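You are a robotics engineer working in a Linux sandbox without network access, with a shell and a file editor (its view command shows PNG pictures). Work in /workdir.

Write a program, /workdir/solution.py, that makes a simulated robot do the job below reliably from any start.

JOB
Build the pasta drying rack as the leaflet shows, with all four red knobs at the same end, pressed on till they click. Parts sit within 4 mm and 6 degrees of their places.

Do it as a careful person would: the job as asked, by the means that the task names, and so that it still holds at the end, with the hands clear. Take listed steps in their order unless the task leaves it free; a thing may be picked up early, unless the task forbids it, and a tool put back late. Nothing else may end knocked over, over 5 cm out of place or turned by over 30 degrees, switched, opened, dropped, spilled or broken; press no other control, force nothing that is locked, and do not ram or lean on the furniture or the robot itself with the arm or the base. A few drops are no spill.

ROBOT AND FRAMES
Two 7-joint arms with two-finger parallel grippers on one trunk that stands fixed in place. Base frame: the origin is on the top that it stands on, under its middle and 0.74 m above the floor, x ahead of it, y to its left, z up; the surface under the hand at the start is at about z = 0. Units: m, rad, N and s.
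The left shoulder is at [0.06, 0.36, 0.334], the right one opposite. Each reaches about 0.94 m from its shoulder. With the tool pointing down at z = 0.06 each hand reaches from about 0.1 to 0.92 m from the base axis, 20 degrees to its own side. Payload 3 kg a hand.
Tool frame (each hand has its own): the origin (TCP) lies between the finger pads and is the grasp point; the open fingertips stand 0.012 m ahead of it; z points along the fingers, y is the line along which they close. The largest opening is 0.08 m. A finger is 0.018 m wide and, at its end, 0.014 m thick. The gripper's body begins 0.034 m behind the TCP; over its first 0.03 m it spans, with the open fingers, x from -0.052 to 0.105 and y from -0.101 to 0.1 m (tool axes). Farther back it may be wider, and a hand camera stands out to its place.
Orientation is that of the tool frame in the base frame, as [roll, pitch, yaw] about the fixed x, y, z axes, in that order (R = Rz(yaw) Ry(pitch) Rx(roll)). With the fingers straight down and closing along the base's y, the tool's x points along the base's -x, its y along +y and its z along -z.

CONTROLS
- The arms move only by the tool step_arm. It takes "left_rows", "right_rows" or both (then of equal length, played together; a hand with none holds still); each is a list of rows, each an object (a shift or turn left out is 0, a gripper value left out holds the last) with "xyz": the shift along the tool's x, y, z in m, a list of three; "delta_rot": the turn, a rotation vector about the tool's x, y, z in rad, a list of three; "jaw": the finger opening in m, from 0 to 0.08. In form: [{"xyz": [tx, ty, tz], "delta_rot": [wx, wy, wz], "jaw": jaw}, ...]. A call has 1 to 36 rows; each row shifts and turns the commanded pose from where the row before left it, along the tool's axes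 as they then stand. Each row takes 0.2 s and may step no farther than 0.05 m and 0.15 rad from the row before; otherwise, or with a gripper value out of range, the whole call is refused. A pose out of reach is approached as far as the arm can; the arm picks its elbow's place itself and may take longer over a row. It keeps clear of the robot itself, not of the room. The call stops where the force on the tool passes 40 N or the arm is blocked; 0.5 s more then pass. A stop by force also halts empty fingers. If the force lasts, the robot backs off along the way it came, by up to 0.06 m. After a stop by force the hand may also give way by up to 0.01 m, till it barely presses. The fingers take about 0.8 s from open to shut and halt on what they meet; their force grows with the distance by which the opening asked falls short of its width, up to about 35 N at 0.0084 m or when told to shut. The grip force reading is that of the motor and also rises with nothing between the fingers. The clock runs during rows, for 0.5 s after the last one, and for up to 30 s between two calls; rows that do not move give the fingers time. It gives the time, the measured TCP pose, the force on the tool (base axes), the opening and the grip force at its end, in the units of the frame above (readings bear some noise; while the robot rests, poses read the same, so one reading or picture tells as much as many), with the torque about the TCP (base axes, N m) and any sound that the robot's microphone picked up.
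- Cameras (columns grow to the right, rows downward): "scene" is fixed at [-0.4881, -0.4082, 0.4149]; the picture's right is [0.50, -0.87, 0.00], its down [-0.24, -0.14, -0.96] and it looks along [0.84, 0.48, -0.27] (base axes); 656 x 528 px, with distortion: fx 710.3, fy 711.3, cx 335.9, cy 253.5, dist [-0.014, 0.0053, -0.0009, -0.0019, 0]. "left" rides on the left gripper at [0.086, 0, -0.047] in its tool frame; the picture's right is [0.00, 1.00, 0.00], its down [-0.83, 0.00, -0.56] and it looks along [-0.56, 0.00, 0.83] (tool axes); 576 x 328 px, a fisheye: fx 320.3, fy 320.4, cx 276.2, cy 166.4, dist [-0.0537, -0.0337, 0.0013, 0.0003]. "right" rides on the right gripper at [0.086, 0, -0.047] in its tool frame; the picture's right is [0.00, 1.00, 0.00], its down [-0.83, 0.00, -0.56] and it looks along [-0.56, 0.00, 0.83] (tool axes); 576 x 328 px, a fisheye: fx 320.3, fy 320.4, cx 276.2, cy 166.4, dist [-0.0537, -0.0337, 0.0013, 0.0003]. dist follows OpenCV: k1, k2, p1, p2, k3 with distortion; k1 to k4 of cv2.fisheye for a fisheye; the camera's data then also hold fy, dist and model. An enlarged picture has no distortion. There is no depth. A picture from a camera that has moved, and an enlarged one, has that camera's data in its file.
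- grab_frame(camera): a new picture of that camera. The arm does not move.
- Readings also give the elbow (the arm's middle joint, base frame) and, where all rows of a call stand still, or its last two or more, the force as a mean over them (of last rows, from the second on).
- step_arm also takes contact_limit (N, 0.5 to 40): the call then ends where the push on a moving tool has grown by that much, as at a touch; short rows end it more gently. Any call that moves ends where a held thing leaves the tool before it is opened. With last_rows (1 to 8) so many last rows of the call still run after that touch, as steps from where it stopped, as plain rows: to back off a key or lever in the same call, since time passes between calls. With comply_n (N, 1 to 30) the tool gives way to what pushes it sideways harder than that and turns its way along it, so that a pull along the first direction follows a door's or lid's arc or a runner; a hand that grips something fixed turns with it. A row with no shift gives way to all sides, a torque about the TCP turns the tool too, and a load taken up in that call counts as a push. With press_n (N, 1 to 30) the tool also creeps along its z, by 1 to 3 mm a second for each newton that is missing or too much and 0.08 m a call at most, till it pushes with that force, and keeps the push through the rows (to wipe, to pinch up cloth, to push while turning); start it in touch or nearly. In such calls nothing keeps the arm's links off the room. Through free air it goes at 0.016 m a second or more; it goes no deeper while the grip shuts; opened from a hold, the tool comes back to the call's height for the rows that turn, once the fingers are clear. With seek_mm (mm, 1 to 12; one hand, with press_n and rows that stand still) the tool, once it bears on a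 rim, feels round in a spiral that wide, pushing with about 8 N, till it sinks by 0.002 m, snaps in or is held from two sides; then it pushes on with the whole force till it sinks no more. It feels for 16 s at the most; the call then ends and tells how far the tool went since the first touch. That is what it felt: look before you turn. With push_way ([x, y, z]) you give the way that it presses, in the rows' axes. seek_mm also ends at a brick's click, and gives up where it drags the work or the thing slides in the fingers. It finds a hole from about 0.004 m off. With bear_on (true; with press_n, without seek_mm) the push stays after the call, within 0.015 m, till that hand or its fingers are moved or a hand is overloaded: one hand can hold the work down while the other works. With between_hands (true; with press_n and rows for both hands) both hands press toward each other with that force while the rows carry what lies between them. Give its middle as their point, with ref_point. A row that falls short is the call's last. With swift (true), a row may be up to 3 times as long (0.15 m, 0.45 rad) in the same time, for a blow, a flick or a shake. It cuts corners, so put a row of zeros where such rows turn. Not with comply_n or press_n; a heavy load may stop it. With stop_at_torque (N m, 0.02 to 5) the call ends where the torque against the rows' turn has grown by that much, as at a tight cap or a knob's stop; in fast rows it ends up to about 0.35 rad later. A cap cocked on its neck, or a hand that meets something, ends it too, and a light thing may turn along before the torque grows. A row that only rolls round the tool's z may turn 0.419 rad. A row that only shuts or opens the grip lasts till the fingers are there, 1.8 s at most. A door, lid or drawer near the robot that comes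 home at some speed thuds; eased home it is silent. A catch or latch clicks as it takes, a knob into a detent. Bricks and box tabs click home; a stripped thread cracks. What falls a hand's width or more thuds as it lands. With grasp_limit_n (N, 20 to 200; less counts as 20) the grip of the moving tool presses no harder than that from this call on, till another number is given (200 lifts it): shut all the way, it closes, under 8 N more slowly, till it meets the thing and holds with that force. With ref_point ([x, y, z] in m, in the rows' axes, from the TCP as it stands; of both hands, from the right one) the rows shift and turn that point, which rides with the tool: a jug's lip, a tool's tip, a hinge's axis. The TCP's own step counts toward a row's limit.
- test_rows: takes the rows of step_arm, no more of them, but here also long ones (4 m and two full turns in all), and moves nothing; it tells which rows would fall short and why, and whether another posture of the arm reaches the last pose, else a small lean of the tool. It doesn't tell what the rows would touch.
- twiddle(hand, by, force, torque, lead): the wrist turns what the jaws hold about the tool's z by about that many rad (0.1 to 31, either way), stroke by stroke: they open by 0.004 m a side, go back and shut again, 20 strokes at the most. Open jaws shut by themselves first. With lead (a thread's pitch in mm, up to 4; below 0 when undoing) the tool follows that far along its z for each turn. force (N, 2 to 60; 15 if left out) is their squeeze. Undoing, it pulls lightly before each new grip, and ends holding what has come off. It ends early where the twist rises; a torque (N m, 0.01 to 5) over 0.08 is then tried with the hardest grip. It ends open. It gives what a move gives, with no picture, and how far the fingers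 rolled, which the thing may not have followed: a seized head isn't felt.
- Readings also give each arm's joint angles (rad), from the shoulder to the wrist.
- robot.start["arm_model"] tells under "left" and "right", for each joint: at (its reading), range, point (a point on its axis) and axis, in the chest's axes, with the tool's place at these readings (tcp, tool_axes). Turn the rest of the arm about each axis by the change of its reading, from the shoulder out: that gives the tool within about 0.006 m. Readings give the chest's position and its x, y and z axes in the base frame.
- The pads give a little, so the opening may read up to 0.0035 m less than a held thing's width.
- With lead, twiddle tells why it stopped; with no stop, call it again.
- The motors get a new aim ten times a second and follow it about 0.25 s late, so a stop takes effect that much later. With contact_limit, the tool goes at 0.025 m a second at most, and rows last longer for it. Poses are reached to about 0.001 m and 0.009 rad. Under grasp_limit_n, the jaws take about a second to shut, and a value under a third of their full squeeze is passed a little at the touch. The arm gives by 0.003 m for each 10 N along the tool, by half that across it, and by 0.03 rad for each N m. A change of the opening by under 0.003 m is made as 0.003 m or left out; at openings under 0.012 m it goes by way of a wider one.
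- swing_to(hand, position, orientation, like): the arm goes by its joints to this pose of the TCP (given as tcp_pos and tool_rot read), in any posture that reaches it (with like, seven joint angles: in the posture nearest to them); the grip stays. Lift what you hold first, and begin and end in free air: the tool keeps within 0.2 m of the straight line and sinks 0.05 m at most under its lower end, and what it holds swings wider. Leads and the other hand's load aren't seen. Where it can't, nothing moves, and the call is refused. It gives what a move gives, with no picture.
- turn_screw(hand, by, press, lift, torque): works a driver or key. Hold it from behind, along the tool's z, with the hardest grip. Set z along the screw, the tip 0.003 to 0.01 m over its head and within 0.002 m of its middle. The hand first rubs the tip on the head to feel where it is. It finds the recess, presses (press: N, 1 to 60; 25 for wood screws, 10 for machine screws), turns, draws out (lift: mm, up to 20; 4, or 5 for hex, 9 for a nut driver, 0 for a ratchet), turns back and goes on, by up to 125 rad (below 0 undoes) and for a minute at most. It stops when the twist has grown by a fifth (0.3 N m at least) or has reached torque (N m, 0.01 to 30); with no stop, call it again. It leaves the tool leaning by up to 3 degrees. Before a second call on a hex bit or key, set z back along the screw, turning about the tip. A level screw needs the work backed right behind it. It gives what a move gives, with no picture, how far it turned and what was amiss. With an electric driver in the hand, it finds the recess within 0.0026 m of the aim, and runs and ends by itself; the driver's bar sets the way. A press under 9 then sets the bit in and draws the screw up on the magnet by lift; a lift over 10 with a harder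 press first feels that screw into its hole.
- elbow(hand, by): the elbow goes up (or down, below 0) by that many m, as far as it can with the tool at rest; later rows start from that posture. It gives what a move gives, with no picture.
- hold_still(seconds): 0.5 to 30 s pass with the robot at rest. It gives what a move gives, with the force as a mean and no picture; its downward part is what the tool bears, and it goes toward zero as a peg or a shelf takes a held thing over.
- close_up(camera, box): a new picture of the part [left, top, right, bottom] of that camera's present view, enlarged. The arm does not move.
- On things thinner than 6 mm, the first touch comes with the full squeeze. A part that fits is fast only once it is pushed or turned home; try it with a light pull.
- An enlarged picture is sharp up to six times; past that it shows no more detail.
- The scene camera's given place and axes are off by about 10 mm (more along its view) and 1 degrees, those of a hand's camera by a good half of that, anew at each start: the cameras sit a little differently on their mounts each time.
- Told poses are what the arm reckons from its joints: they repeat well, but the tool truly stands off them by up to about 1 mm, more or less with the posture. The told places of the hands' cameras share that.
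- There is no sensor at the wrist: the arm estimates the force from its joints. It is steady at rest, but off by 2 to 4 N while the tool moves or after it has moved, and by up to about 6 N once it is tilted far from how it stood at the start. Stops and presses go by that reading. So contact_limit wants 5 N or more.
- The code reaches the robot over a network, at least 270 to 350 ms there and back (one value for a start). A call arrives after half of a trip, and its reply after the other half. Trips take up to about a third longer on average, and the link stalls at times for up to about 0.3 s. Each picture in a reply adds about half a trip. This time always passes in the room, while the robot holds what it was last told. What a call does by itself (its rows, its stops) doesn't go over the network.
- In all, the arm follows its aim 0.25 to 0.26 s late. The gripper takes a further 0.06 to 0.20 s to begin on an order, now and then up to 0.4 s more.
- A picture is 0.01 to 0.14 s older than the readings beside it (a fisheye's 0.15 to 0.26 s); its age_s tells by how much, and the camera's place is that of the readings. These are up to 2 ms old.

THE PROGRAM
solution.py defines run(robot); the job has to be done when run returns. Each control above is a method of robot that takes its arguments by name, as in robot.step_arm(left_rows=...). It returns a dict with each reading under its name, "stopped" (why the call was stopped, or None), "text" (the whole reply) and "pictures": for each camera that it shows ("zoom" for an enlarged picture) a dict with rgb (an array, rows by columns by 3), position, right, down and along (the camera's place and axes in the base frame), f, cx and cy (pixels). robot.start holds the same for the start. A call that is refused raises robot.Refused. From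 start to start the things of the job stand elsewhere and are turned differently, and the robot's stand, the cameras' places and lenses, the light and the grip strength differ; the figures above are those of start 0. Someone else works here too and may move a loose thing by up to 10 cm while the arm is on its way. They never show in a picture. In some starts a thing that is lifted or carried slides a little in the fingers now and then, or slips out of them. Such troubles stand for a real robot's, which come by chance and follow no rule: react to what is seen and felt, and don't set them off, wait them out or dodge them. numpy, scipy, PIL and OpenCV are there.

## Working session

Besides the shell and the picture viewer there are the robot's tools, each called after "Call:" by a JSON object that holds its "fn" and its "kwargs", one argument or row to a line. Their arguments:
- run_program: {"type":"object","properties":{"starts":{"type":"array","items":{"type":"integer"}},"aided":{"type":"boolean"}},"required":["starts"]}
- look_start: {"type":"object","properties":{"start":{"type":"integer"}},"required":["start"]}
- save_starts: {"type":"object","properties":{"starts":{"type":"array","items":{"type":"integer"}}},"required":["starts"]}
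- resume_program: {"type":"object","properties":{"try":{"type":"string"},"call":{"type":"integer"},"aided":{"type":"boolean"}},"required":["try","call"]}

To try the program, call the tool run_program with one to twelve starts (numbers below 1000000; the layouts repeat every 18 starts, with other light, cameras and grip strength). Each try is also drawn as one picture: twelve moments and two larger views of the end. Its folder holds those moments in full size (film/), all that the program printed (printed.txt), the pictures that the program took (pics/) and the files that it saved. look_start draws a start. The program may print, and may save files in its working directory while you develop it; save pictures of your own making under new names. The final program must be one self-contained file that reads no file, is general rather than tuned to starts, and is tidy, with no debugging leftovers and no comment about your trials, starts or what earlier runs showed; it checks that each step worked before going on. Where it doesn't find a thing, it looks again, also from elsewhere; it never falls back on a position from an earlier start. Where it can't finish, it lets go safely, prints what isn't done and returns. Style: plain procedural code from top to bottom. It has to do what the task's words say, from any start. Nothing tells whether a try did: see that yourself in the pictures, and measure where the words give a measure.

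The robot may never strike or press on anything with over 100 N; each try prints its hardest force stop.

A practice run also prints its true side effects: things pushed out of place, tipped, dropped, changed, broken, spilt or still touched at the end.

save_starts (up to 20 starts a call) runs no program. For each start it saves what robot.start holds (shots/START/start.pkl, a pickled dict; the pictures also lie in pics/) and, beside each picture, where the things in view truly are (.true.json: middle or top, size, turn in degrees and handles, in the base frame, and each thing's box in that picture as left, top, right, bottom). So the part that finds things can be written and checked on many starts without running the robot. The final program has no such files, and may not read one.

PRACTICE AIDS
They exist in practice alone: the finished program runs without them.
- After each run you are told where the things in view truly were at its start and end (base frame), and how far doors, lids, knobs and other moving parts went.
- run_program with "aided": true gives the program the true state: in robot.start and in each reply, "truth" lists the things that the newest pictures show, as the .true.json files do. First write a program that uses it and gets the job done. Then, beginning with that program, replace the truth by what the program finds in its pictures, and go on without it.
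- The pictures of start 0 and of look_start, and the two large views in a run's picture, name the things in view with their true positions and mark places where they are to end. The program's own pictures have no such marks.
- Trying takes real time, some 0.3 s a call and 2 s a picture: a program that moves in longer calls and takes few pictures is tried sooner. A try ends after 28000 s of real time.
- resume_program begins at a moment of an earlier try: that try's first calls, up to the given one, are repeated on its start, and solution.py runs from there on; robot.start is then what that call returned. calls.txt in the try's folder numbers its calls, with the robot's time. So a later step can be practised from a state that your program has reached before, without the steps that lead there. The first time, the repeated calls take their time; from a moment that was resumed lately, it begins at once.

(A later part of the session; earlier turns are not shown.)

View /workdir/tmp/m.png

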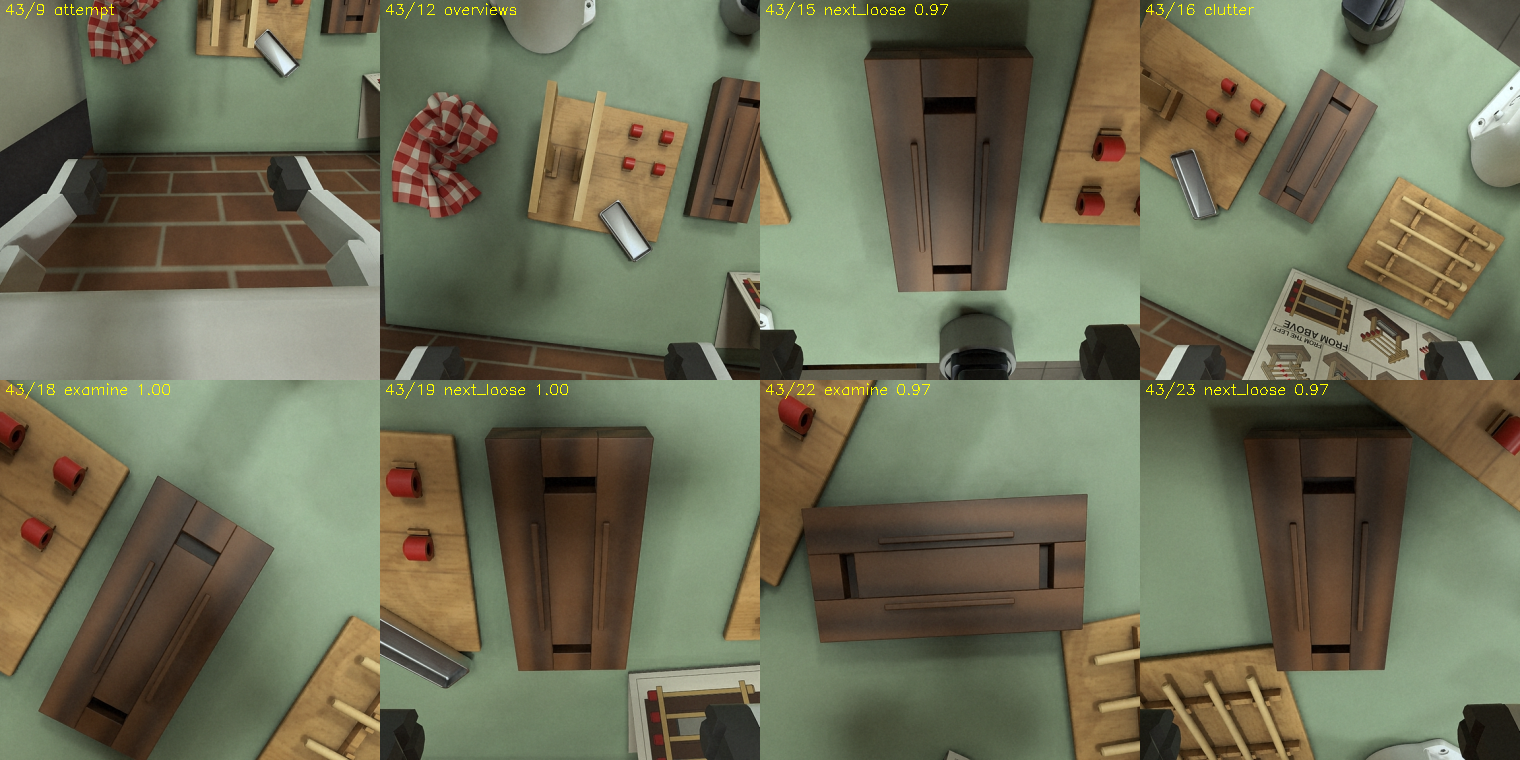

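```bash
cd /workdir && wc -l src/*.py && cat src/a_geom.py src/b_motion.py
```

```text
  218 src/a_geom.py
  246 src/b_motion.py
  220 src/c_vision.py
  209 src/d_find.py
  259 src/e_handle.py
   64 src/f_base.py
  253 src/g_upright.py
   20 src/y_begin.py
   82 src/z_run.py
 1571 total
"""Builds the pasta drying rack in the leaflet's order: base, uprights, tray, rods, knobs.

Parts are found with the hand cameras by fitting models of their edges. The right hand sets
the base, the uprights, the tray and the knobs; the left hand threads the rods. While one hand
fits a part, the other one watches or backs it.

Poses are 4 x 4 matrices in the robot's base frame; angles in arguments are in degrees.
"""
from contextlib import suppress
from itertools import islice, product
from types import SimpleNamespace

import cv2
import numpy as np
from numpy.linalg import inv, norm
from scipy.ndimage import gaussian_filter1d
from scipy.spatial.distance import cdist
from scipy.spatial.transform import Rotation

HANDS = ('left', 'right')
OTHER = {'left': 'right', 'right': 'left'}
SIDE = {'left': 1, 'right': -1}
OPEN = 0.08

S = SimpleNamespace()  # the robot, its readings and what is known of the table; see begin()


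class Setback(Exception):
    """A step did not go as it should."""


def require(condition, trouble):
    if not condition:
        raise Setback(trouble)


# ---------------------------------------------------------------- geometry

def frame(origin=(0, 0, 0), axes=np.eye(3)):
    pose = np.eye(4)
    pose[:3, :3], pose[:3, 3] = axes, origin
    return pose


def shift(x=0., y=0., z=0.):
    return frame((x, y, z))


def rotation(vector):
    return cv2.Rodrigues(np.array(vector, float))[0]


def turn(axis, degrees):
    return frame(axes=rotation(np.eye(3)['xyz'.index(axis)] * np.radians(degrees)))


def twist(six):
    return frame(six[:3], rotation(six[3:6]))


def gap(a, b):
    """The shift and the rotation vector that lead from pose a to pose b."""
    return np.r_[b[:3, 3] - a[:3, 3], cv2.Rodrigues(b[:3, :3] @ a[:3, :3].T)[0].ravel()]


def apply(pose, points):
    return np.asarray(points, float) @ pose[:3, :3].T + pose[:3, 3]


def unit(vectors):
    return vectors / np.maximum(norm(vectors, axis=-1, keepdims=True), 1e-12)


def yaw_of(pose):
    return np.degrees(np.arctan2(pose[1, 0], pose[0, 0]))


def level(origin, yaw):
    return frame(origin) @ turn('z', yaw)


def downward(origin, heading, tilt=0., roll=0.):
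    """A tool pose with the fingers down and the camera looking toward heading.

    tilt leans the wrist toward the heading, roll leans it to the right of the heading.
    """
    return level(origin, heading) @ turn('x', roll) @ turn('y', 180 + tilt)


def between(a, b, share):
    way = gap(a, b) * share
    return frame(a[:3, 3] + way[:3], rotation(way[3:]) @ a[:3, :3])


# ---------------------------------------------------------------- models of the parts
# An edge sample is a row: point, tangent, the normals of the two faces that meet there, and
# a radius for the outline of a cylinder. A block is a box given by two opposite corners.

def line(a, b, face=(0, 0, 0), other=(0, 0, 0), radius=0., every=0.003, inset=0.0015):
    a, b = np.array(a, float), np.array(b, float)
    length, way = norm(b - a), unit(b - a)
    along = np.linspace(inset, length - inset, max(3, int(length / every)))
    return np.c_[a + along[:, None] * way, np.tile(np.r_[way, face, other, radius], (len(along), 1))]


def circle(x, radius, facing, y=0., hole=False, count=24):
    angle = np.arange(count) * 2 * np.pi / count
    out = np.c_[0 * angle, np.cos(angle), np.sin(angle)]
    face = np.tile([facing, 0, 0], (count, 1))
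    return np.c_[(x, y, 0) + radius * out, np.cross([1, 0, 0], out), face, face if hole else out, 0 * angle]


def barrel(start, end, radius, every):
    return np.vstack([line((start, 0, 0), (end, 0, 0), radius=r, every=every) for r in (radius, -radius)])


def block_edges(block, every=0.003, inset=0.0015):
    corner, axis, lines = np.array(block, float), np.eye(3), []
    for i, s, t in product(range(3), (0, 1), (0, 1)):
        j, k = (i + 1) % 3, (i + 2) % 3
        foot = axis[j] * corner[s, j] + axis[k] * corner[t, k]
        lines.append(line(foot + axis[i] * corner[0, i], foot + axis[i] * corner[1, i],
                          axis[j] * (2 * s - 1), axis[k] * (2 * t - 1), every=every, inset=inset))
    return np.vstack(lines)


def skin(blocks, every=0.013):
    """Points spread over the faces of blocks."""
    points = []
    for low, high in np.array(blocks):
        ticks = [np.linspace(a, b, 2 + int((b - a) / every)) for a, b in zip(low, high)]
        grid = np.array(list(product(*ticks)))
        points.append(grid[((grid == low) | (grid == high)).any(1)])
    return np.vstack(points)


def model(name, blocks, edges, hides=False, glossy=False, every=0.013):
    """A shape. One that hides is taken to block the view; of a glossy one only the colour is trusted."""
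    blocks = np.array(blocks)
    low, high = blocks.min((0, 1)), blocks.max((0, 1))
    return SimpleNamespace(name=name, blocks=blocks, edges=np.vstack(edges), hides=hides, glossy=glossy,
                           skin=skin(blocks, every), middle=(low + high) / 2, radius=norm(high - low) / 2,
                           core=skin(0.6 * blocks + 0.4 * blocks.mean(1, keepdims=True), every / 2))


# The base's origin is the middle of its top; x runs along it, from the heads to the knobs.
BASE_TOP, SLOT_X, SLOT_DEPTH = 0.032, 0.09, 0.022
SLAB = ((-0.1248, -0.0598, -BASE_TOP), (0.1248, 0.0598, -0.0002))
BASE = model('base', [SLAB], [block_edges(SLAB, 0.004)]
             + [line((x + d, -0.02, -0.0002), (x + d, 0.02, -0.0002))
                for x in (-SLOT_X, SLOT_X) for d in (-0.0068, 0.0068)], hides=True)

# An upright's origin is the middle of its row of holes; x runs through them.
HOLES, POST = (-0.066, -0.022, 0.022, 0.066), 0.15
BAR = ((-0.006, -0.085, -0.018), (0.006, 0.085, 0.018))
LEG = ((-0.006, -0.02, -POST + 0.0003), (0.006, 0.02, -0.018))
T_EDGES = np.vstack([block_edges(BAR), block_edges(LEG)])
UPRIGHT = model('upright', [BAR, LEG],
                [T_EDGES[(abs(T_EDGES[:, 2] + 0.018) > 1e-4) | (abs(T_EDGES[:, 1]) > 0.021)]]
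                + [circle(0.006 * s, 0.0055, s, y, True, 16) for s in (-1, 1) for y in HOLES], hides=True)

# The tray's origin is the middle of its underside.
TRAY_HEIGHT = 0.016
PAN = ((-0.065, -0.025, 0.0005), (0.065, 0.025, TRAY_HEIGHT - 0.0005))
RIM = [(0.0647 * x, 0.0247 * y, 0.0151) for x, y in ((1, 1), (-1, 1), (-1, -1), (1, -1))]
TRAY = model('tray', [PAN], [line(RIM[i - 1], RIM[i], inset=0.007) for i in range(4)], glossy=True)

# A rod's origin is the shoulder under its head; x runs to its tip.
SHAFT, HEAD = 0.206, 0.016
ROD = model('rod', [((0, -0.005, -0.005), (SHAFT, 0.005, 0.005)), ((-HEAD, -0.009, -0.009), (0, 0.009, 0.009))],
            [barrel(0.004, SHAFT - 0.002, 0.005, 0.003), barrel(0.003 - HEAD, 0, 0.0093, 0.001),
             circle(0, 0.0093, 1), circle(-HEAD, 0.0063, -1), circle(SHAFT, 0.003, 1, count=16)])

# A knob's origin is its middle; x runs from its mouth to its closed end.
KNOB_HALF, KNOB_RADIUS = 0.01, 0.011
KNOB = model('knob', [((-KNOB_HALF, -0.01, -0.01), (KNOB_HALF, 0.01, 0.01))],
             [barrel(-KNOB_HALF, 0.007, KNOB_RADIUS, 0.001), circle(-KNOB_HALF, KNOB_RADIUS, -1, count=48),
              circle(KNOB_HALF, 0.008, 1, count=32), circle(-KNOB_HALF, 0.006, -1, hole=True)])

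# The leaflet's origin is the middle of its foot; x runs along the foot and the sheet leans toward y.
LEAFLET = model('leaflet', [((-0.21, 0.015 * i, 0), (0.21, 0.195, 0.0265 * (i + 1))) for i in range(10)],
                [line((x, 0, 0), end, every=0.006) for x in (-0.21, 0.21) for end in ((0, 0, 0), (x, 0.15, 0.265))],
                every=0.06)

# The hand in its tool frame: palm, the boxes on its back and front, and a finger's sharp edges.
BODY = [((-0.021, -0.102, -0.1), (0.021, 0.102, -0.035)), ((-0.052, -0.018, -0.082), (-0.021, 0.018, -0.044)),
        ((0.07, -0.014, -0.082), (0.105, 0.014, -0.047)), ((0.021, -0.006, -0.1), (0.07, 0.006, -0.065)),
        ((-0.04, -0.09, -0.13), (0.04, 0.09, -0.1))]
BODY_SKIN = skin(BODY)
FINGER_LINES = 1e-3 * np.array([
    [(8.96, 9.47, 7.18), (9.23, 9.39, -7.59)], [(9.11, 14.26, 7.51), (9.33, 14.3, -7.98)],
    [(9.42, 16.23, -6.84), (10.56, 24.52, -21.03)], [(7.76, 2.24, 10.9), (8.43, 10.08, 10.5)],
    [(-6.5, 1.38, -6.18), (-6.81, 7.38, -6.2)], [(10.87, 10.79, -22.84), (10.65, 15.15, -22.58)]])


def finger_edges(opening):
    return np.vstack([line(*((ends + (0, opening / 2, 0)) * (1, side, 1)), every=0.0008, inset=0.0012)
                      for ends in FINGER_LINES for side in (-1, 1)])


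def finger_blocks(opening):
    finger = np.array([((-0.009, 0, -0.008), (0.009, 0.0145, 0.011)),
                       ((-0.01, 0.008, -0.016), (0.01, 0.021, -0.008)),
                       ((-0.0105, 0.01, -0.035), (0.0105, 0.026, -0.016))]) + (0, opening / 2, 0)
    return np.vstack([finger, np.sort(finger * (1, -1, 1), axis=1)])


def placed_blocks(items):
    """For (blocks, pose) pairs: each block's transform from the base frame, and its half size."""
    into = [inv(pose @ frame((low + high) / 2)) for blocks, pose in items for low, high in blocks]
    half = [(high - low) / 2 for blocks, pose in items for low, high in blocks]
    return np.reshape(into, (-1, 4, 4)), np.reshape(half, (-1, 1, 3))


def in_blocks(into, points):
    return points @ into[:, :3, :3].transpose(0, 2, 1) + into[:, None, :3, 3]


# ---------------------------------------------------------------- readings

def call(control, **arguments):
    try:
        reply = getattr(S.robot, control)(**arguments)
    except S.robot.Refused as refusal:
        raise Setback(f'{control} was refused ({refusal})') from refusal
    S.read.update(reply)
    S.heard += [row for row in reply['text'].split('\n') if row.startswith('heard')]
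    return reply


def tool(hand):
    return frame(S.read[hand + '_tcp_pos'], Rotation.from_euler('xyz', S.read[hand + '_tool_rot']).as_matrix())


def joints(hand):
    return np.array(S.read[hand + '_joint angles'])


def opening(hand):
    return S.read[hand + '_gripper_width']


def force(hand):
    return np.array(S.read[hand + '_wrist_force'])


def note(shape, pose, fitted=False):
    """Enters a thing in the list of what stands on the table."""
    thing = SimpleNamespace(shape=shape, pose=pose, fitted=fitted)
    S.things.append(thing)
    return thing


def enlist(thing, where):
    """Counts a thing as a fitted part of the rack."""
    thing.fitted, S.rack[thing.shape.name, where] = True, thing


def forget(thing):
    S.things = [other for other in S.things if other is not thing]


def hand_blocks(hand):
    return np.vstack([BODY, finger_blocks(opening(hand))]), tool(hand)


# ---------------------------------------------------------------- reach and clearance

def forward(hand, angles):
    """The tool's pose, and a point on each joint's axis with that axis, at these joint angles."""
    arm, pose, points, axes = S.arm[hand], S.chest, [], []
    for axis, point, angle in zip(arm.axes, arm.points, angles - arm.at):
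        points.append(apply(pose, point))
        axes.append(pose[:3, :3] @ axis)
        spin = rotation(axis * angle)
        pose = pose @ frame(point - spin @ point, spin)
    return pose @ arm.tool, np.array(points), np.array(axes)


def posture(hand, goal, angles=None):
    """Joint angles with the elbow up that reach the goal with some room to spare, or None."""
    low, high = S.arm[hand].low, S.arm[hand].high
    if angles is None:
        wrist = apply(goal, (0, 0, -0.2)) - S.arm[hand].points[0]
        bearing, heading = np.arctan2(wrist[1], wrist[0]), np.arctan2(-goal[0, 1], goal[1, 1])
        middle = (low[6] + high[6]) / 2
        roll = (SIDE[hand] * (heading - bearing) - middle + np.pi) % (2 * np.pi) - np.pi + middle
        angles = np.array([-SIDE[hand] * bearing, -0.3, 0, 2.3, 0, 1.1, roll])
    for step in range(40):
        pose, points, axes = forward(hand, angles)
        error = gap(pose, goal)
        if step > 8 and norm(error) < 2e-4:
            return angles if norm((points[4] - points[0])[:2]) > 0.16 or points[4][2] > 0.5 else None
        jacobian = np.vstack([np.cross(axes, pose[:3, 3] - points).T, axes.T])
        inverse = jacobian.T @ inv(jacobian @ jacobian.T + 1e-4 * np.eye(6))
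        wish = np.maximum(0, low + 0.3 - angles) - np.maximum(0, angles - high + 0.3)
        wish[2] -= 0.3 * angles[2]
        change = inverse @ error + (step < 8) * (wish - inverse @ jacobian @ wish)
        angles = np.clip(angles + change * 0.4 / max(0.4, abs(change).max()), low, high)
    return None


def arm_balls(hand, pose, points, axes):
    """Middles and radii of balls that cover an arm from its foot to the hand's flange."""
    shoulder, elbow, wrist, forearm = points[0], points[3], points[4], -SIDE[hand] * axes[4]
    links = ((shoulder * (1, 1, 0.2), shoulder, 0.075),
             (shoulder - 0.07 * axes[1], shoulder + 0.07 * axes[1], 0.065),
             (shoulder, points[2], 0.07),
             (elbow - 0.055 * axes[3], elbow + 0.055 * axes[3], 0.062),
             (wrist - 0.33 * forearm, wrist, 0.06),
             (wrist - 0.2 * forearm, wrist - 0.08 * SIDE[hand] * axes[5], 0.055),
             (apply(pose, (0, 0, -0.14)), apply(pose, (0, 0, -0.26)), 0.052))
    return np.vstack([np.linspace(a, b, 5) for a, b, _ in links]), np.repeat([link[2] for link in links], 5)


def surroundings(hand, apart=()):
    """What this hand has to keep off, apart from the things named."""
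    other = OTHER[hand]
    items = [(thing.shape.blocks, thing.pose) for thing in S.things if not any(thing is a for a in apart)]
    items.append(hand_blocks(other))
    if S.held[other]:
        items.append((S.held[other].shape.blocks, tool(other) @ S.held[other].pose))
    return placed_blocks(items) + arm_balls(other, *forward(other, joints(other)))


def clearance(hand, angles, around, jaw, load=None):
    """The least distance of the arm, the hand and its load from their surroundings."""
    into, half, other_balls, other_radii = around
    pose, points, axes = forward(hand, angles)
    balls, radii = arm_balls(hand, pose, points, axes)
    ends = [BODY_SKIN, skin(finger_blocks(jaw), 0.02)] + ([apply(load.pose, load.shape.skin)] if load else [])
    ends = apply(pose, np.vstack(ends))
    middles, sizes = np.vstack([ends, balls[15:]]), np.r_[np.zeros(len(ends)), radii[15:]]
    beyond = abs(in_blocks(into, middles)) - half
    to_things = norm(np.maximum(beyond, 0), axis=2) + np.minimum(beyond.max(2), 0) - sizes
    to_other = cdist(other_balls, middles) - other_radii[:, None] - sizes - 0.015
    to_own = cdist(balls[:10], ends) - radii[:10, None]
    to_mast = norm(middles[:, :2], axis=1) - sizes - 0.01
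    to_bounds = np.c_[S.table_high - middles, middles - S.table_low] - sizes[:, None]
    return min(distances.min(initial=1) for distances in (to_things, to_other, to_own, to_mast, to_bounds))


def reachable(hand, poses, jaw, apart=(), margin=0.001, load=None):
    """Whether the hand can stand at each of these poses in turn without touching anything."""
    around, angles = surroundings(hand, apart), None
    for pose in poses:
        angles = posture(hand, pose, angles)
        if angles is None or clearance(hand, angles, around, jaw, load) < margin:
            return False
    return True


# ---------------------------------------------------------------- moving

def rows_between(a, b, step, spin):
    way = gap(a, b)
    count = int(np.ceil(max(1, norm(way[:3]) / step, norm(way[3:]) / spin)))
    poses = [between(a, b, i / count) for i in range(count + 1)]
    steps = [gap(frame(), inv(p) @ q) for p, q in zip(poses, poses[1:])]
    return [{'xyz': six[:3].tolist(), 'delta_rot': six[3:].tolist()} for six in steps]


def move(hand, *poses, step=0.02, spin=0.13, **options):
    """Goes straight through these poses; tells whether it got to the last one."""
    rows = sum((rows_between(a, b, step, spin) for a, b in zip((S.aim[hand],) + poses, poses)), [])
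    for first in range(0, len(rows), 36):
        if call('step_arm', **{hand + '_rows': rows[first:first + 36]}, **options)['stopped']:
            break
    left_over = gap(tool(hand), poses[-1])
    arrived = not S.read['stopped'] and norm(left_over[:3]) < 0.004 and norm(left_over[3:]) < 0.03
    S.aim[hand] = poses[-1] if arrived else tool(hand)
    return arrived


def slide(hand, way, **options):
    return move(hand, frame(way) @ S.aim[hand], **options)


def slide_both(rows=1, **ways):
    call('step_arm', **{hand + '_rows': [{'xyz': (way @ S.aim[hand][:3, :3] / rows).tolist()}] * rows
                        for hand, way in ways.items()})
    S.aim = {hand: tool(hand) if S.read['stopped'] else frame(way) @ S.aim[hand] for hand, way in ways.items()}


def set_jaw(hand, width):
    call('step_arm', **{hand + '_rows': [{'jaw': width}]})
    return opening(hand)


def swing(hand, goal, angles):
    try:
        call('swing_to', hand=hand, position=goal[:3, 3].tolist(), like=angles.tolist(),
             orientation=Rotation.from_matrix(goal[:3, :3]).as_euler('xyz').tolist())
    except Setback:
        return False
    S.aim[hand] = tool(hand) if S.read['stopped'] else goal
    return not S.read['stopped']


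def rest_pose(hand):
    return downward((0.38, np.clip(0.47 * SIDE[hand], S.table_low[1] + 0.14, S.table_high[1] - 0.14), 0.38), 0)


def ladder(hand, pose, angles, room):
    """Rungs (pose, joint angles, clearance) by which the hand can climb from a pose into the open."""
    rungs = [(pose, angles, room(angles))]
    while len(rungs) < 14 and rungs[-1][0][2, 3] < 0.5:
        pose, angles, clear = rungs[-1]
        for way in ((0, 0, 1), (1, 0, 1), (-1, 0, 1), (0, -SIDE[hand], 1), (0, SIDE[hand], 1), (1, 0, 0)):
            step = frame(0.035 * unit(np.array(way))) @ pose
            bent = posture(hand, step, angles)
            if bent is not None and room(bent) > min(0.015, max(clear, rungs[0][2]) - 0.001):
                rungs.append((step, bent, room(bent)))
                break
        else:
            break
    return rungs


def route(hand, goal, jaw):
    """The rungs up from the hand's place and down to the goal between which it can swing, or None."""
    around, end = surroundings(hand), posture(hand, goal)
    if end is None:
        return None

    def room(angles):
        return clearance(hand, angles, around, jaw, S.held[hand])

    def clear(first, last):
        length = abs(last[1] - first[1]).max()
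        shares = sorted(np.linspace(0, 1, 2 + int(length / 0.07))[1:-1], key=lambda share: share * 8.1 % 1)
        return all(room(first[1] + share * (last[1] - first[1])) + 0.002
                   > min(0.017, first[2] + 0.02 * length * share, last[2] + 0.02 * length * (1 - share))
                   for share in shares)

    up, down = ladder(hand, S.aim[hand], joints(hand), room), ladder(hand, goal, end, room)
    for i, j in sorted(product(range(len(up)), range(len(down))), key=sum):
        if min(up[i][2], down[j][2]) > 0.008 and clear(up[i], down[j]):
            return up[:i + 1], down[j::-1]
    return None


def travel(hand, goal, detour=True):
    """Takes the hand through free air to the goal, by way of its rest if need be; tells whether it got there."""
    way = route(hand, goal, opening(hand))
    if way is None:
        return detour and park(hand) and travel(hand, goal, False)
    up, down = ([rung[0] for rung in rungs[1:]] for rungs in way)
    arrived = ((not up or move(hand, *up, step=0.04)) and swing(hand, *way[1][0][:2])
               and (not down or move(hand, *down)))
    S.haven[hand] = S.aim[hand]
    return arrived


def park(hand):
    """Takes a hand to its rest, after the other one if that is in the way; tells whether it got there."""
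    def go(which):
        rest = rest_pose(which)
        return norm(gap(tool(which), rest)) < 0.03 or (
            reachable(which, [rest], opening(which), load=S.held[which]) and travel(which, rest, False))

    return go(hand) or (go(OTHER[hand]) and go(hand))
```

```bash
cd /workdir && cat src/e_handle.py src/f_base.py
```

```text
# ---------------------------------------------------------------- handling parts

HOVER = 0.05
PLAY = {'base': (0.003, 0.003, 0.001, 0.002, 0.002, 0.02), 'upright': (0.003, 0.003, 0.0015, 0.01, 0.02, 0.02),
        'tray': (0.003, 0.002, 0.002, 0.02, 0.02, 0.02), 'rod': (0.004, 0.001, 0.001, 0, 0.005, 0.005),
        'knob': (0.003, 0.001, 0.001, 0, 0.02, 0.02)}  # how far a fitted part may have moved since it was seen


def next_loose(hand, shape):
    """The loose part of this shape that lies farthest from the hand's shoulder, looked at closely."""
    for looker in (hand, hand, OTHER[hand]):
        if missing(shape):
            survey(shape)
        require(loose(shape), f'no {shape.name} is to be seen')
        thing = max(loose(shape), key=lambda other: norm(other.pose[:2, 3] - S.arm[hand].points[0, :2]))
        park(OTHER[looker])
        with suppress(Setback):
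            thing = examine(looker, thing)
            park(OTHER[hand])
            return thing
    raise Setback(f'no {shape.name} is where it seemed to be')


def close_on(hand, thing, grasp, width, jaw):
    """Goes over a thing, makes sure that it is still there, goes down and shuts the fingers on it."""
    set_jaw(hand, jaw)
    require(travel(hand, shift(z=HOVER) @ thing.pose @ grasp), f'the way to the {thing.shape.name} is blocked')
    picture = snap(hand, (thing.pose @ grasp)[:3, 3], np.clip(thing.shape.radius + 0.02, 0.07, 0.11))
    spread = in_own_axes(thing.pose, (0.002, 0.002, 0.0005, 0.003, 0.003, 0.02))
    pose, share = locate([picture], thing.shape, thing.pose, spread, apart=[thing])
    still_there = share > LEAST_SHARE[thing.shape.name] and norm(gap(pose, thing.pose)[:3]) < 0.0035
    require(still_there, f'the {thing.shape.name} has been moved')
    thing.pose = pose
    arrived = (move(hand, shift(z=0.025) @ pose @ grasp)
               and move(hand, pose @ grasp, step=0.004, contact_limit=10))
    require(arrived, f'the fingers met something over the {thing.shape.name}')
    require(abs(set_jaw(hand, 0) - width) < 0.004, f'the fingers missed the {thing.shape.name}')


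def make_way(hand, poses):
    """Sends the other hand to its rest if it stands too near these poses of this one."""
    if not reachable(hand, poses, opening(hand), S.things, 0):
        park(OTHER[hand])


def let_go(hand, jaw, away):
    set_jaw(hand, jaw)
    S.held[hand] = None
    make_way(hand, [frame(away) @ S.aim[hand]])
    slide(hand, away, step=0.012)
    S.haven[hand] = S.aim[hand]


def held_pose(hand):
    return tool(hand) @ S.held[hand].pose


def gripping(hand):
    return opening(hand) > S.held[hand].width - 0.004


def check_grip(hand):
    require(gripping(hand), f'the {S.held[hand].shape.name} slipped out of the fingers')


def choose_grasp(hand, thing, start, grasps, turns, stops):
    """The first of the grasps (pose on the part, width, jaw) with which the hand can take the part at start
    and bring it to the stops, and the first of the part's symmetric turns that allows it."""
    def free(poses, grasp, jaw):
        lowest = apply(poses[-1], thing.shape.edges[:, :3])[:, 2].min()
        floor, tools = BOARD * (lowest > 0.005), [pose @ grasp for pose in poses]
        return (apply(tools[-1], skin(finger_blocks(jaw), 1))[:, 2].min() > floor + 0.0005
                and apply(tools[-1], BODY_SKIN)[:, 2].min() > floor + 0.015
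                and reachable(hand, tools, jaw, [thing]))

    for grasp, width, jaw in grasps:
        if free([shift(z=HOVER) @ start, start], grasp, jaw):
            spin = next((spin for spin in turns if free([stop @ inv(spin) for stop in stops], grasp, jaw)), None)
            if spin is not None and route(hand, shift(z=HOVER) @ start @ grasp, jaw):
                return grasp, width, jaw, spin
    return None


def take_hold(hand, thing, choice):
    grasp, width, jaw, spin = choice
    close_on(hand, thing, grasp, width, jaw)
    in_hand = inv(tool(hand)) @ thing.pose
    centred = shift(y=-(in_hand @ grasp)[1, 3]) @ in_hand @ spin
    S.held[hand] = SimpleNamespace(shape=thing.shape, pose=centred, width=width, jaw=jaw, source=tool(hand))


def pick(hand, thing, choice):
    take_hold(hand, thing, choice)
    forget(thing)
    S.emptied.append(thing)
    lifted = slide(hand, (0, 0, HOVER), step=0.008)
    check_grip(hand)
    require(lifted, f'the {thing.shape.name} is stuck')


def carry(hand, place):
    arrived = travel(hand, place @ inv(S.held[hand].pose))
    check_grip(hand)
    require(arrived, f'the {S.held[hand].shape.name} could not be carried over')


def put_down(hand, place):
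    carry(hand, shift(z=HOVER) @ place)
    down = place @ inv(S.held[hand].pose)
    if move(hand, shift(z=0.02) @ down):
        move(hand, down, step=0.003, contact_limit=8)
    note(S.held[hand].shape, held_pose(hand))
    let_go(hand, S.held[hand].jaw, (0, 0, HOVER))


def round_grasps(x, width, tilts, rolls):
    """Grasps across a round part at x, with the wrist leaning back along it by tilt and round it by roll."""
    return [(downward((x, 0, 0), 180, tilt, roll) @ shift(z=-short) @ way, width, width + 0.009)
            for roll, tilt, short, way in product(rolls, tilts, (0.002, 0.0045, 0.0075), EITHER_WAY[::-1])]


def rolls(limit):
    return [turn('x', roll) for roll in sorted(range(-limit, limit + 1, 10), key=abs)]


def spare_places(shape):
    """Where a part can be laid down: at the places from which one was taken, a knob also on the bare table."""
    yield from (old.pose for old in S.emptied if old.shape is shape and vacant(shape, old.pose))
    if shape is KNOB:
        obstacles = clutter()
        park('right')
        spots = np.array(list(product(np.arange(0.14, 0.42, 0.02), np.arange(-0.16, 0.2, 0.04))))
        room = cdist(spots, np.vstack([obstacles, apply(S.base.pose, BASE.skin)[:, :2]])).min(1)
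        yield from (level((*spots[i], KNOB_RADIUS), yaw) for i in np.argsort(-room) if room[i] > 0.04
                    for yaw in (-90, -135, 180, -45))


def rehandle(thing, grasps, turns, suits):
    """Has either hand move a part that lies awkwardly to a place that suits."""
    for hand in HANDS:
        park(hand)
    for place in filter(suits, spare_places(thing.shape)):
        for hand in HANDS:
            choice = choose_grasp(hand, thing, thing.pose, grasps, turns, [shift(z=HOVER) @ place, place])
            if choice:
                pick(hand, thing, choice)
                return put_down(hand, place)
    raise Setback(f'the {thing.shape.name} lies where it cannot be taken')


def fetch(hand, shape, stops, grasps, turns, other_grasps=()):
    """Takes a loose part, unless it is in the hand already, so that it can be brought to the stops."""
    for _ in range(3):
        if S.held[hand]:
            return
        thing = next_loose(hand, shape)
        choice = choose_grasp(hand, thing, thing.pose, grasps, turns, stops)
        if choice:
            return pick(hand, thing, choice)
        rehandle(thing, other_grasps or grasps, turns,
                 lambda place: choose_grasp(hand, thing, place, grasps, turns, stops))
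    raise Setback(f'the {shape.name} cannot be held as it has to be')


def stereo(hand, spots, half, axis):
    """Two close-ups, from this hand's side and from well apart about the axis, that show all the spots."""
    middle, stations, pictures = np.mean(spots, axis=0), [], []
    for turned, elevation in product(range(-60, 61, 15), (25, 40, 55, 70)):
        poses = (viewpoint(hand, middle, turned - 90 * SIDE[hand], elevation, far) for far in (0.25, 0.32, 0.4))
        stations += islice((pose for pose in poses
                            if in_sight(pose @ S.eye[hand], np.array(spots), [hand_blocks(OTHER[hand])]).all()
                            and reachable(hand, [pose], opening(hand), margin=0.03)), 1)

    def merit(pair):
        rays = [middle - (pose @ S.eye[hand])[:3, 3] for pose in pair]
        return min(0.75, abs(np.cross(*unit(rays)) @ axis)) - 0.5 * norm(rays) - 0.03 * norm(gap(tool(hand), pair[0]))

    while len(pictures) < 2:
        pairs = list(product(stations, [picture.tool for picture in pictures] or stations))
        require(pairs, f'the {hand} hand found no place to watch from')
        best = max(pairs, key=merit)[0]
        stations = [pose for pose in stations if pose is not best]
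        if travel(hand, best):
            pictures.append(snap(hand, middle, half))
    return pictures


def move_rack(base_pose):
    moved = base_pose @ inv(S.base.pose)
    for thing in S.things:
        if thing.fitted:
            thing.pose = moved @ thing.pose


def crosswise(pose):
    """The pose of a base that lies flat at this place, with its x to the robot's right."""
    return level((*pose[:2, 3], BASE_TOP), yaw_of(pose) % 180 - 180)


def likely_poses(part):
    """Where a part of the rack may have got to: an upright leans and turns in its slot, the others slide."""
    x, y, _ = (inv(S.base.pose) @ part.pose)[:3, 3]
    y = min(HOLES, key=lambda hole: abs(hole - y))
    if part.shape is BASE:
        return [crosswise(part.pose) @ shift(0.007 * n) for n in range(-3, 4)]
    if part.shape is UPRIGHT:
        return [upright_place(SLOT_X * np.sign(x), 0, 1.1 * n, yaw) for n in range(-2, 6) for yaw in (-2, 0, 2)]
    if part.shape is TRAY:
        return [S.base.pose @ shift(0.002 * n) for n in range(-9, 10)]
    return [(rod_place if part.shape is ROD else knob_place)(y, 0.004 * n) for n in range(-2, 4)]


def refit(pictures, part, pointing=0.):
    """Finds anew just where a part of the rack is."""
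    play = np.multiply(PLAY[part.shape.name], (1, 1, len(pictures) > 1, 1, 1, 1))
    trials = sorted(likely_poses(part), key=lambda trial: norm(gap(trial, part.pose)))
    guess, _ = best_fit(pictures, part.shape, trials, play, 0.9, [part])
    pose, share = locate(pictures, part.shape, guess, play, WIDE[2:], [part], pointing)
    require(share > 0.5, f'the {part.shape.name} is not where it was')
    if part.shape is BASE:
        move_rack(pose)
    part.pose = pose


def refit_held(pictures, hand):
    """Finds how the part sits in the fingers now; it may have slid and turned between them."""
    check_grip(hand)
    held = S.held[hand]
    trials = [tool(hand) @ turn('y', angle) @ held.pose for angle in sorted(range(-21, 22, 3), key=abs)]
    spread = in_own_axes(held.pose, (0.003, 0.0015, 0.003, 0.01, 0.05, 0.01))
    pose, share = best_fit(pictures, held.shape, trials, spread, 0.68)
    require(share > 0.45, f'the {held.shape.name} is not to be made out in the fingers')
    held.pose = inv(tool(hand)) @ pose


def sight(hand, host, spots, half, axis):
    """Has the other hand look from two sides at the held part and at the thing that it is to go into."""
    pictures = stereo(OTHER[hand], spots, half, axis)
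    refit(pictures, host, 0.002)
    refit_held(pictures, hand)


def sits(pose, place, within=0.003):
    """Whether a part is at its place, apart from a turn about its own x."""
    return norm(gap(pose, place)[:3]) < within and abs(pose[:3, 0] @ place[:3, 0]) > np.cos(np.radians(4))


def steer(hand, places):
    """Takes the held part through the places in short moves, each of which brings it back on course."""
    tools = [place @ inv(S.held[hand].pose) for place in places]
    make_way(hand, tools)
    arrived = move(hand, tools[0], step=0.005, spin=0.05)
    for pose in tools[1:]:
        arrived = arrived and gripping(hand) and move(hand, pose @ inv(tool(hand)) @ S.aim[hand],
                                                      step=0.003, contact_limit=10)
    check_grip(hand)
    return arrived


# ---------------------------------------------------------------- step 1: the base

RIB_WIDTH, RIB_GRIP = 0.064, 0.0133


def clutter():
    """Points (x, y) of all that stands round the base."""
    picture = look_down('right', (0.3, 0.09, 0), 0.39, 0.55)
    covered = cv2.morphologyEx((redness(picture) > 0.17).astype(np.uint8), cv2.MORPH_OPEN, np.ones((5, 5)))
    own = project(picture, apply(inv(picture.pose) @ S.base.pose, BASE.skin * (1.05, 1.1, 1)))
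    cv2.fillConvexPoly(covered, cv2.convexHull(own.astype(np.int32)), 0)
    pixels = np.vstack([np.argwhere(covered > cv2.erode(covered, None))[::3], 12 * np.argwhere(covered[::12, ::12])])
    points = [on_plane(picture, pixels[:, ::-1], BOARD)]
    points += [apply(thing.pose, thing.shape.edges[::3, :3]) for thing in S.things if thing is not S.base]
    points += [circle(0, 0.085, 1, count=60)[:, [1, 2, 0]] + S.arm[hand].points[0] * (1, 1, 0) for hand in HANDS]
    points = np.vstack(points + [circle(0, 0.05, 1)[:, [1, 2, 0]]])
    return points[points[:, 2] < 0.06, :2]


def crowding(obstacles, places):
    """For the base at each of the places (x, y, yaw): near 0 if it stands well clear, over 1 if it touches."""
    local = (obstacles @ (1, 1j) - (places[:, :2] @ (1, 1j))[:, None]) * np.exp(-1j * np.radians(places[:, 2:]))
    return np.exp(-np.maximum(abs(local.real) - 0.125, abs(local.imag) - 0.06).min(1) / 0.005)


def base_ways(obstacles, pose):
    """Ways, the best first, on which the base can slide and turn to lie crosswise between the hands."""
    wish = (min([0.37] + [leaflet.pose[0, 3] - 0.095 for leaflet in loose(LEAFLET)]), 0.06, -90)
    goals = np.array(list(product(np.arange(0.29, 0.42, 0.01), np.arange(-0.05, 0.25, 0.005), range(-100, -79, 5))))
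    feed = goals[:, 0] - 0.33 * np.cos(np.radians(goals[:, 2]))  # how far ahead the left hand starts a rod
    awkward = abs(goals - wish) @ (0.6, 0.05, 0.0003) + 0.5 * abs(feed - wish[0])
    crowded = np.hstack([crowding(obstacles, some) for some in np.array_split(goals, 30)])
    goal = goals[np.argmin(crowded ** 2 + 0.2 * crowded + awkward)]
    start, ways = np.r_[pose[:2, 3], yaw_of(pose) % 180 - 180], []
    for x, y, yaw in product(np.arange(0.16, 0.42, 0.02), np.arange(-0.04, 0.24, 0.02), goal[2] + (0, 180, -180)):
        stops = np.array([start, (x, y, start[2]), (x, y, yaw), (*goal[:2], yaw)])
        ways.append(np.vstack([np.linspace(a, b, 2 + int(norm((b - a) * (100, 100, 0.25))))
                               for a, b in zip(stops, stops[1:])]))
    return sorted(ways, key=lambda way: crowding(obstacles, way).sum() + 0.003 * len(way))


def set_base():
    """Slides the base, pinched by its ribs, to where the rods can run from the left hand to the right."""
    hand = 'right'
    S.base = next_loose(hand, BASE)
    for way, heading in product(base_ways(clutter(), S.base.pose)[:30], (180, 0)):
        poses = [downward((x, y, BASE_TOP + RIB_GRIP), yaw + heading) for x, y, yaw in way]
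        if reachable(hand, poses[::3], OPEN, apart=[S.base], margin=0.01):
            break
    else:
        raise Setback('there is no room to turn the base')
    grasp = inv(S.base.pose) @ poses[0]
    close_on(hand, S.base, grasp, RIB_WIDTH, OPEN)
    grasp = inv(S.base.pose) @ tool(hand)
    arrived = move(hand, *[shift(z=0.0045) @ pose for pose in poses], poses[-1], step=0.012, spin=0.08)
    S.base.pose = crosswise(tool(hand) @ inv(grasp))
    let_go(hand, OPEN, (0, 0, 0.06))
    require(arrived, 'the base did not follow the hand')
    for hand in ('right', 'left'):
        park(OTHER[hand])
        calibrate_on_base(hand)
    enlist(S.base, 0)
```

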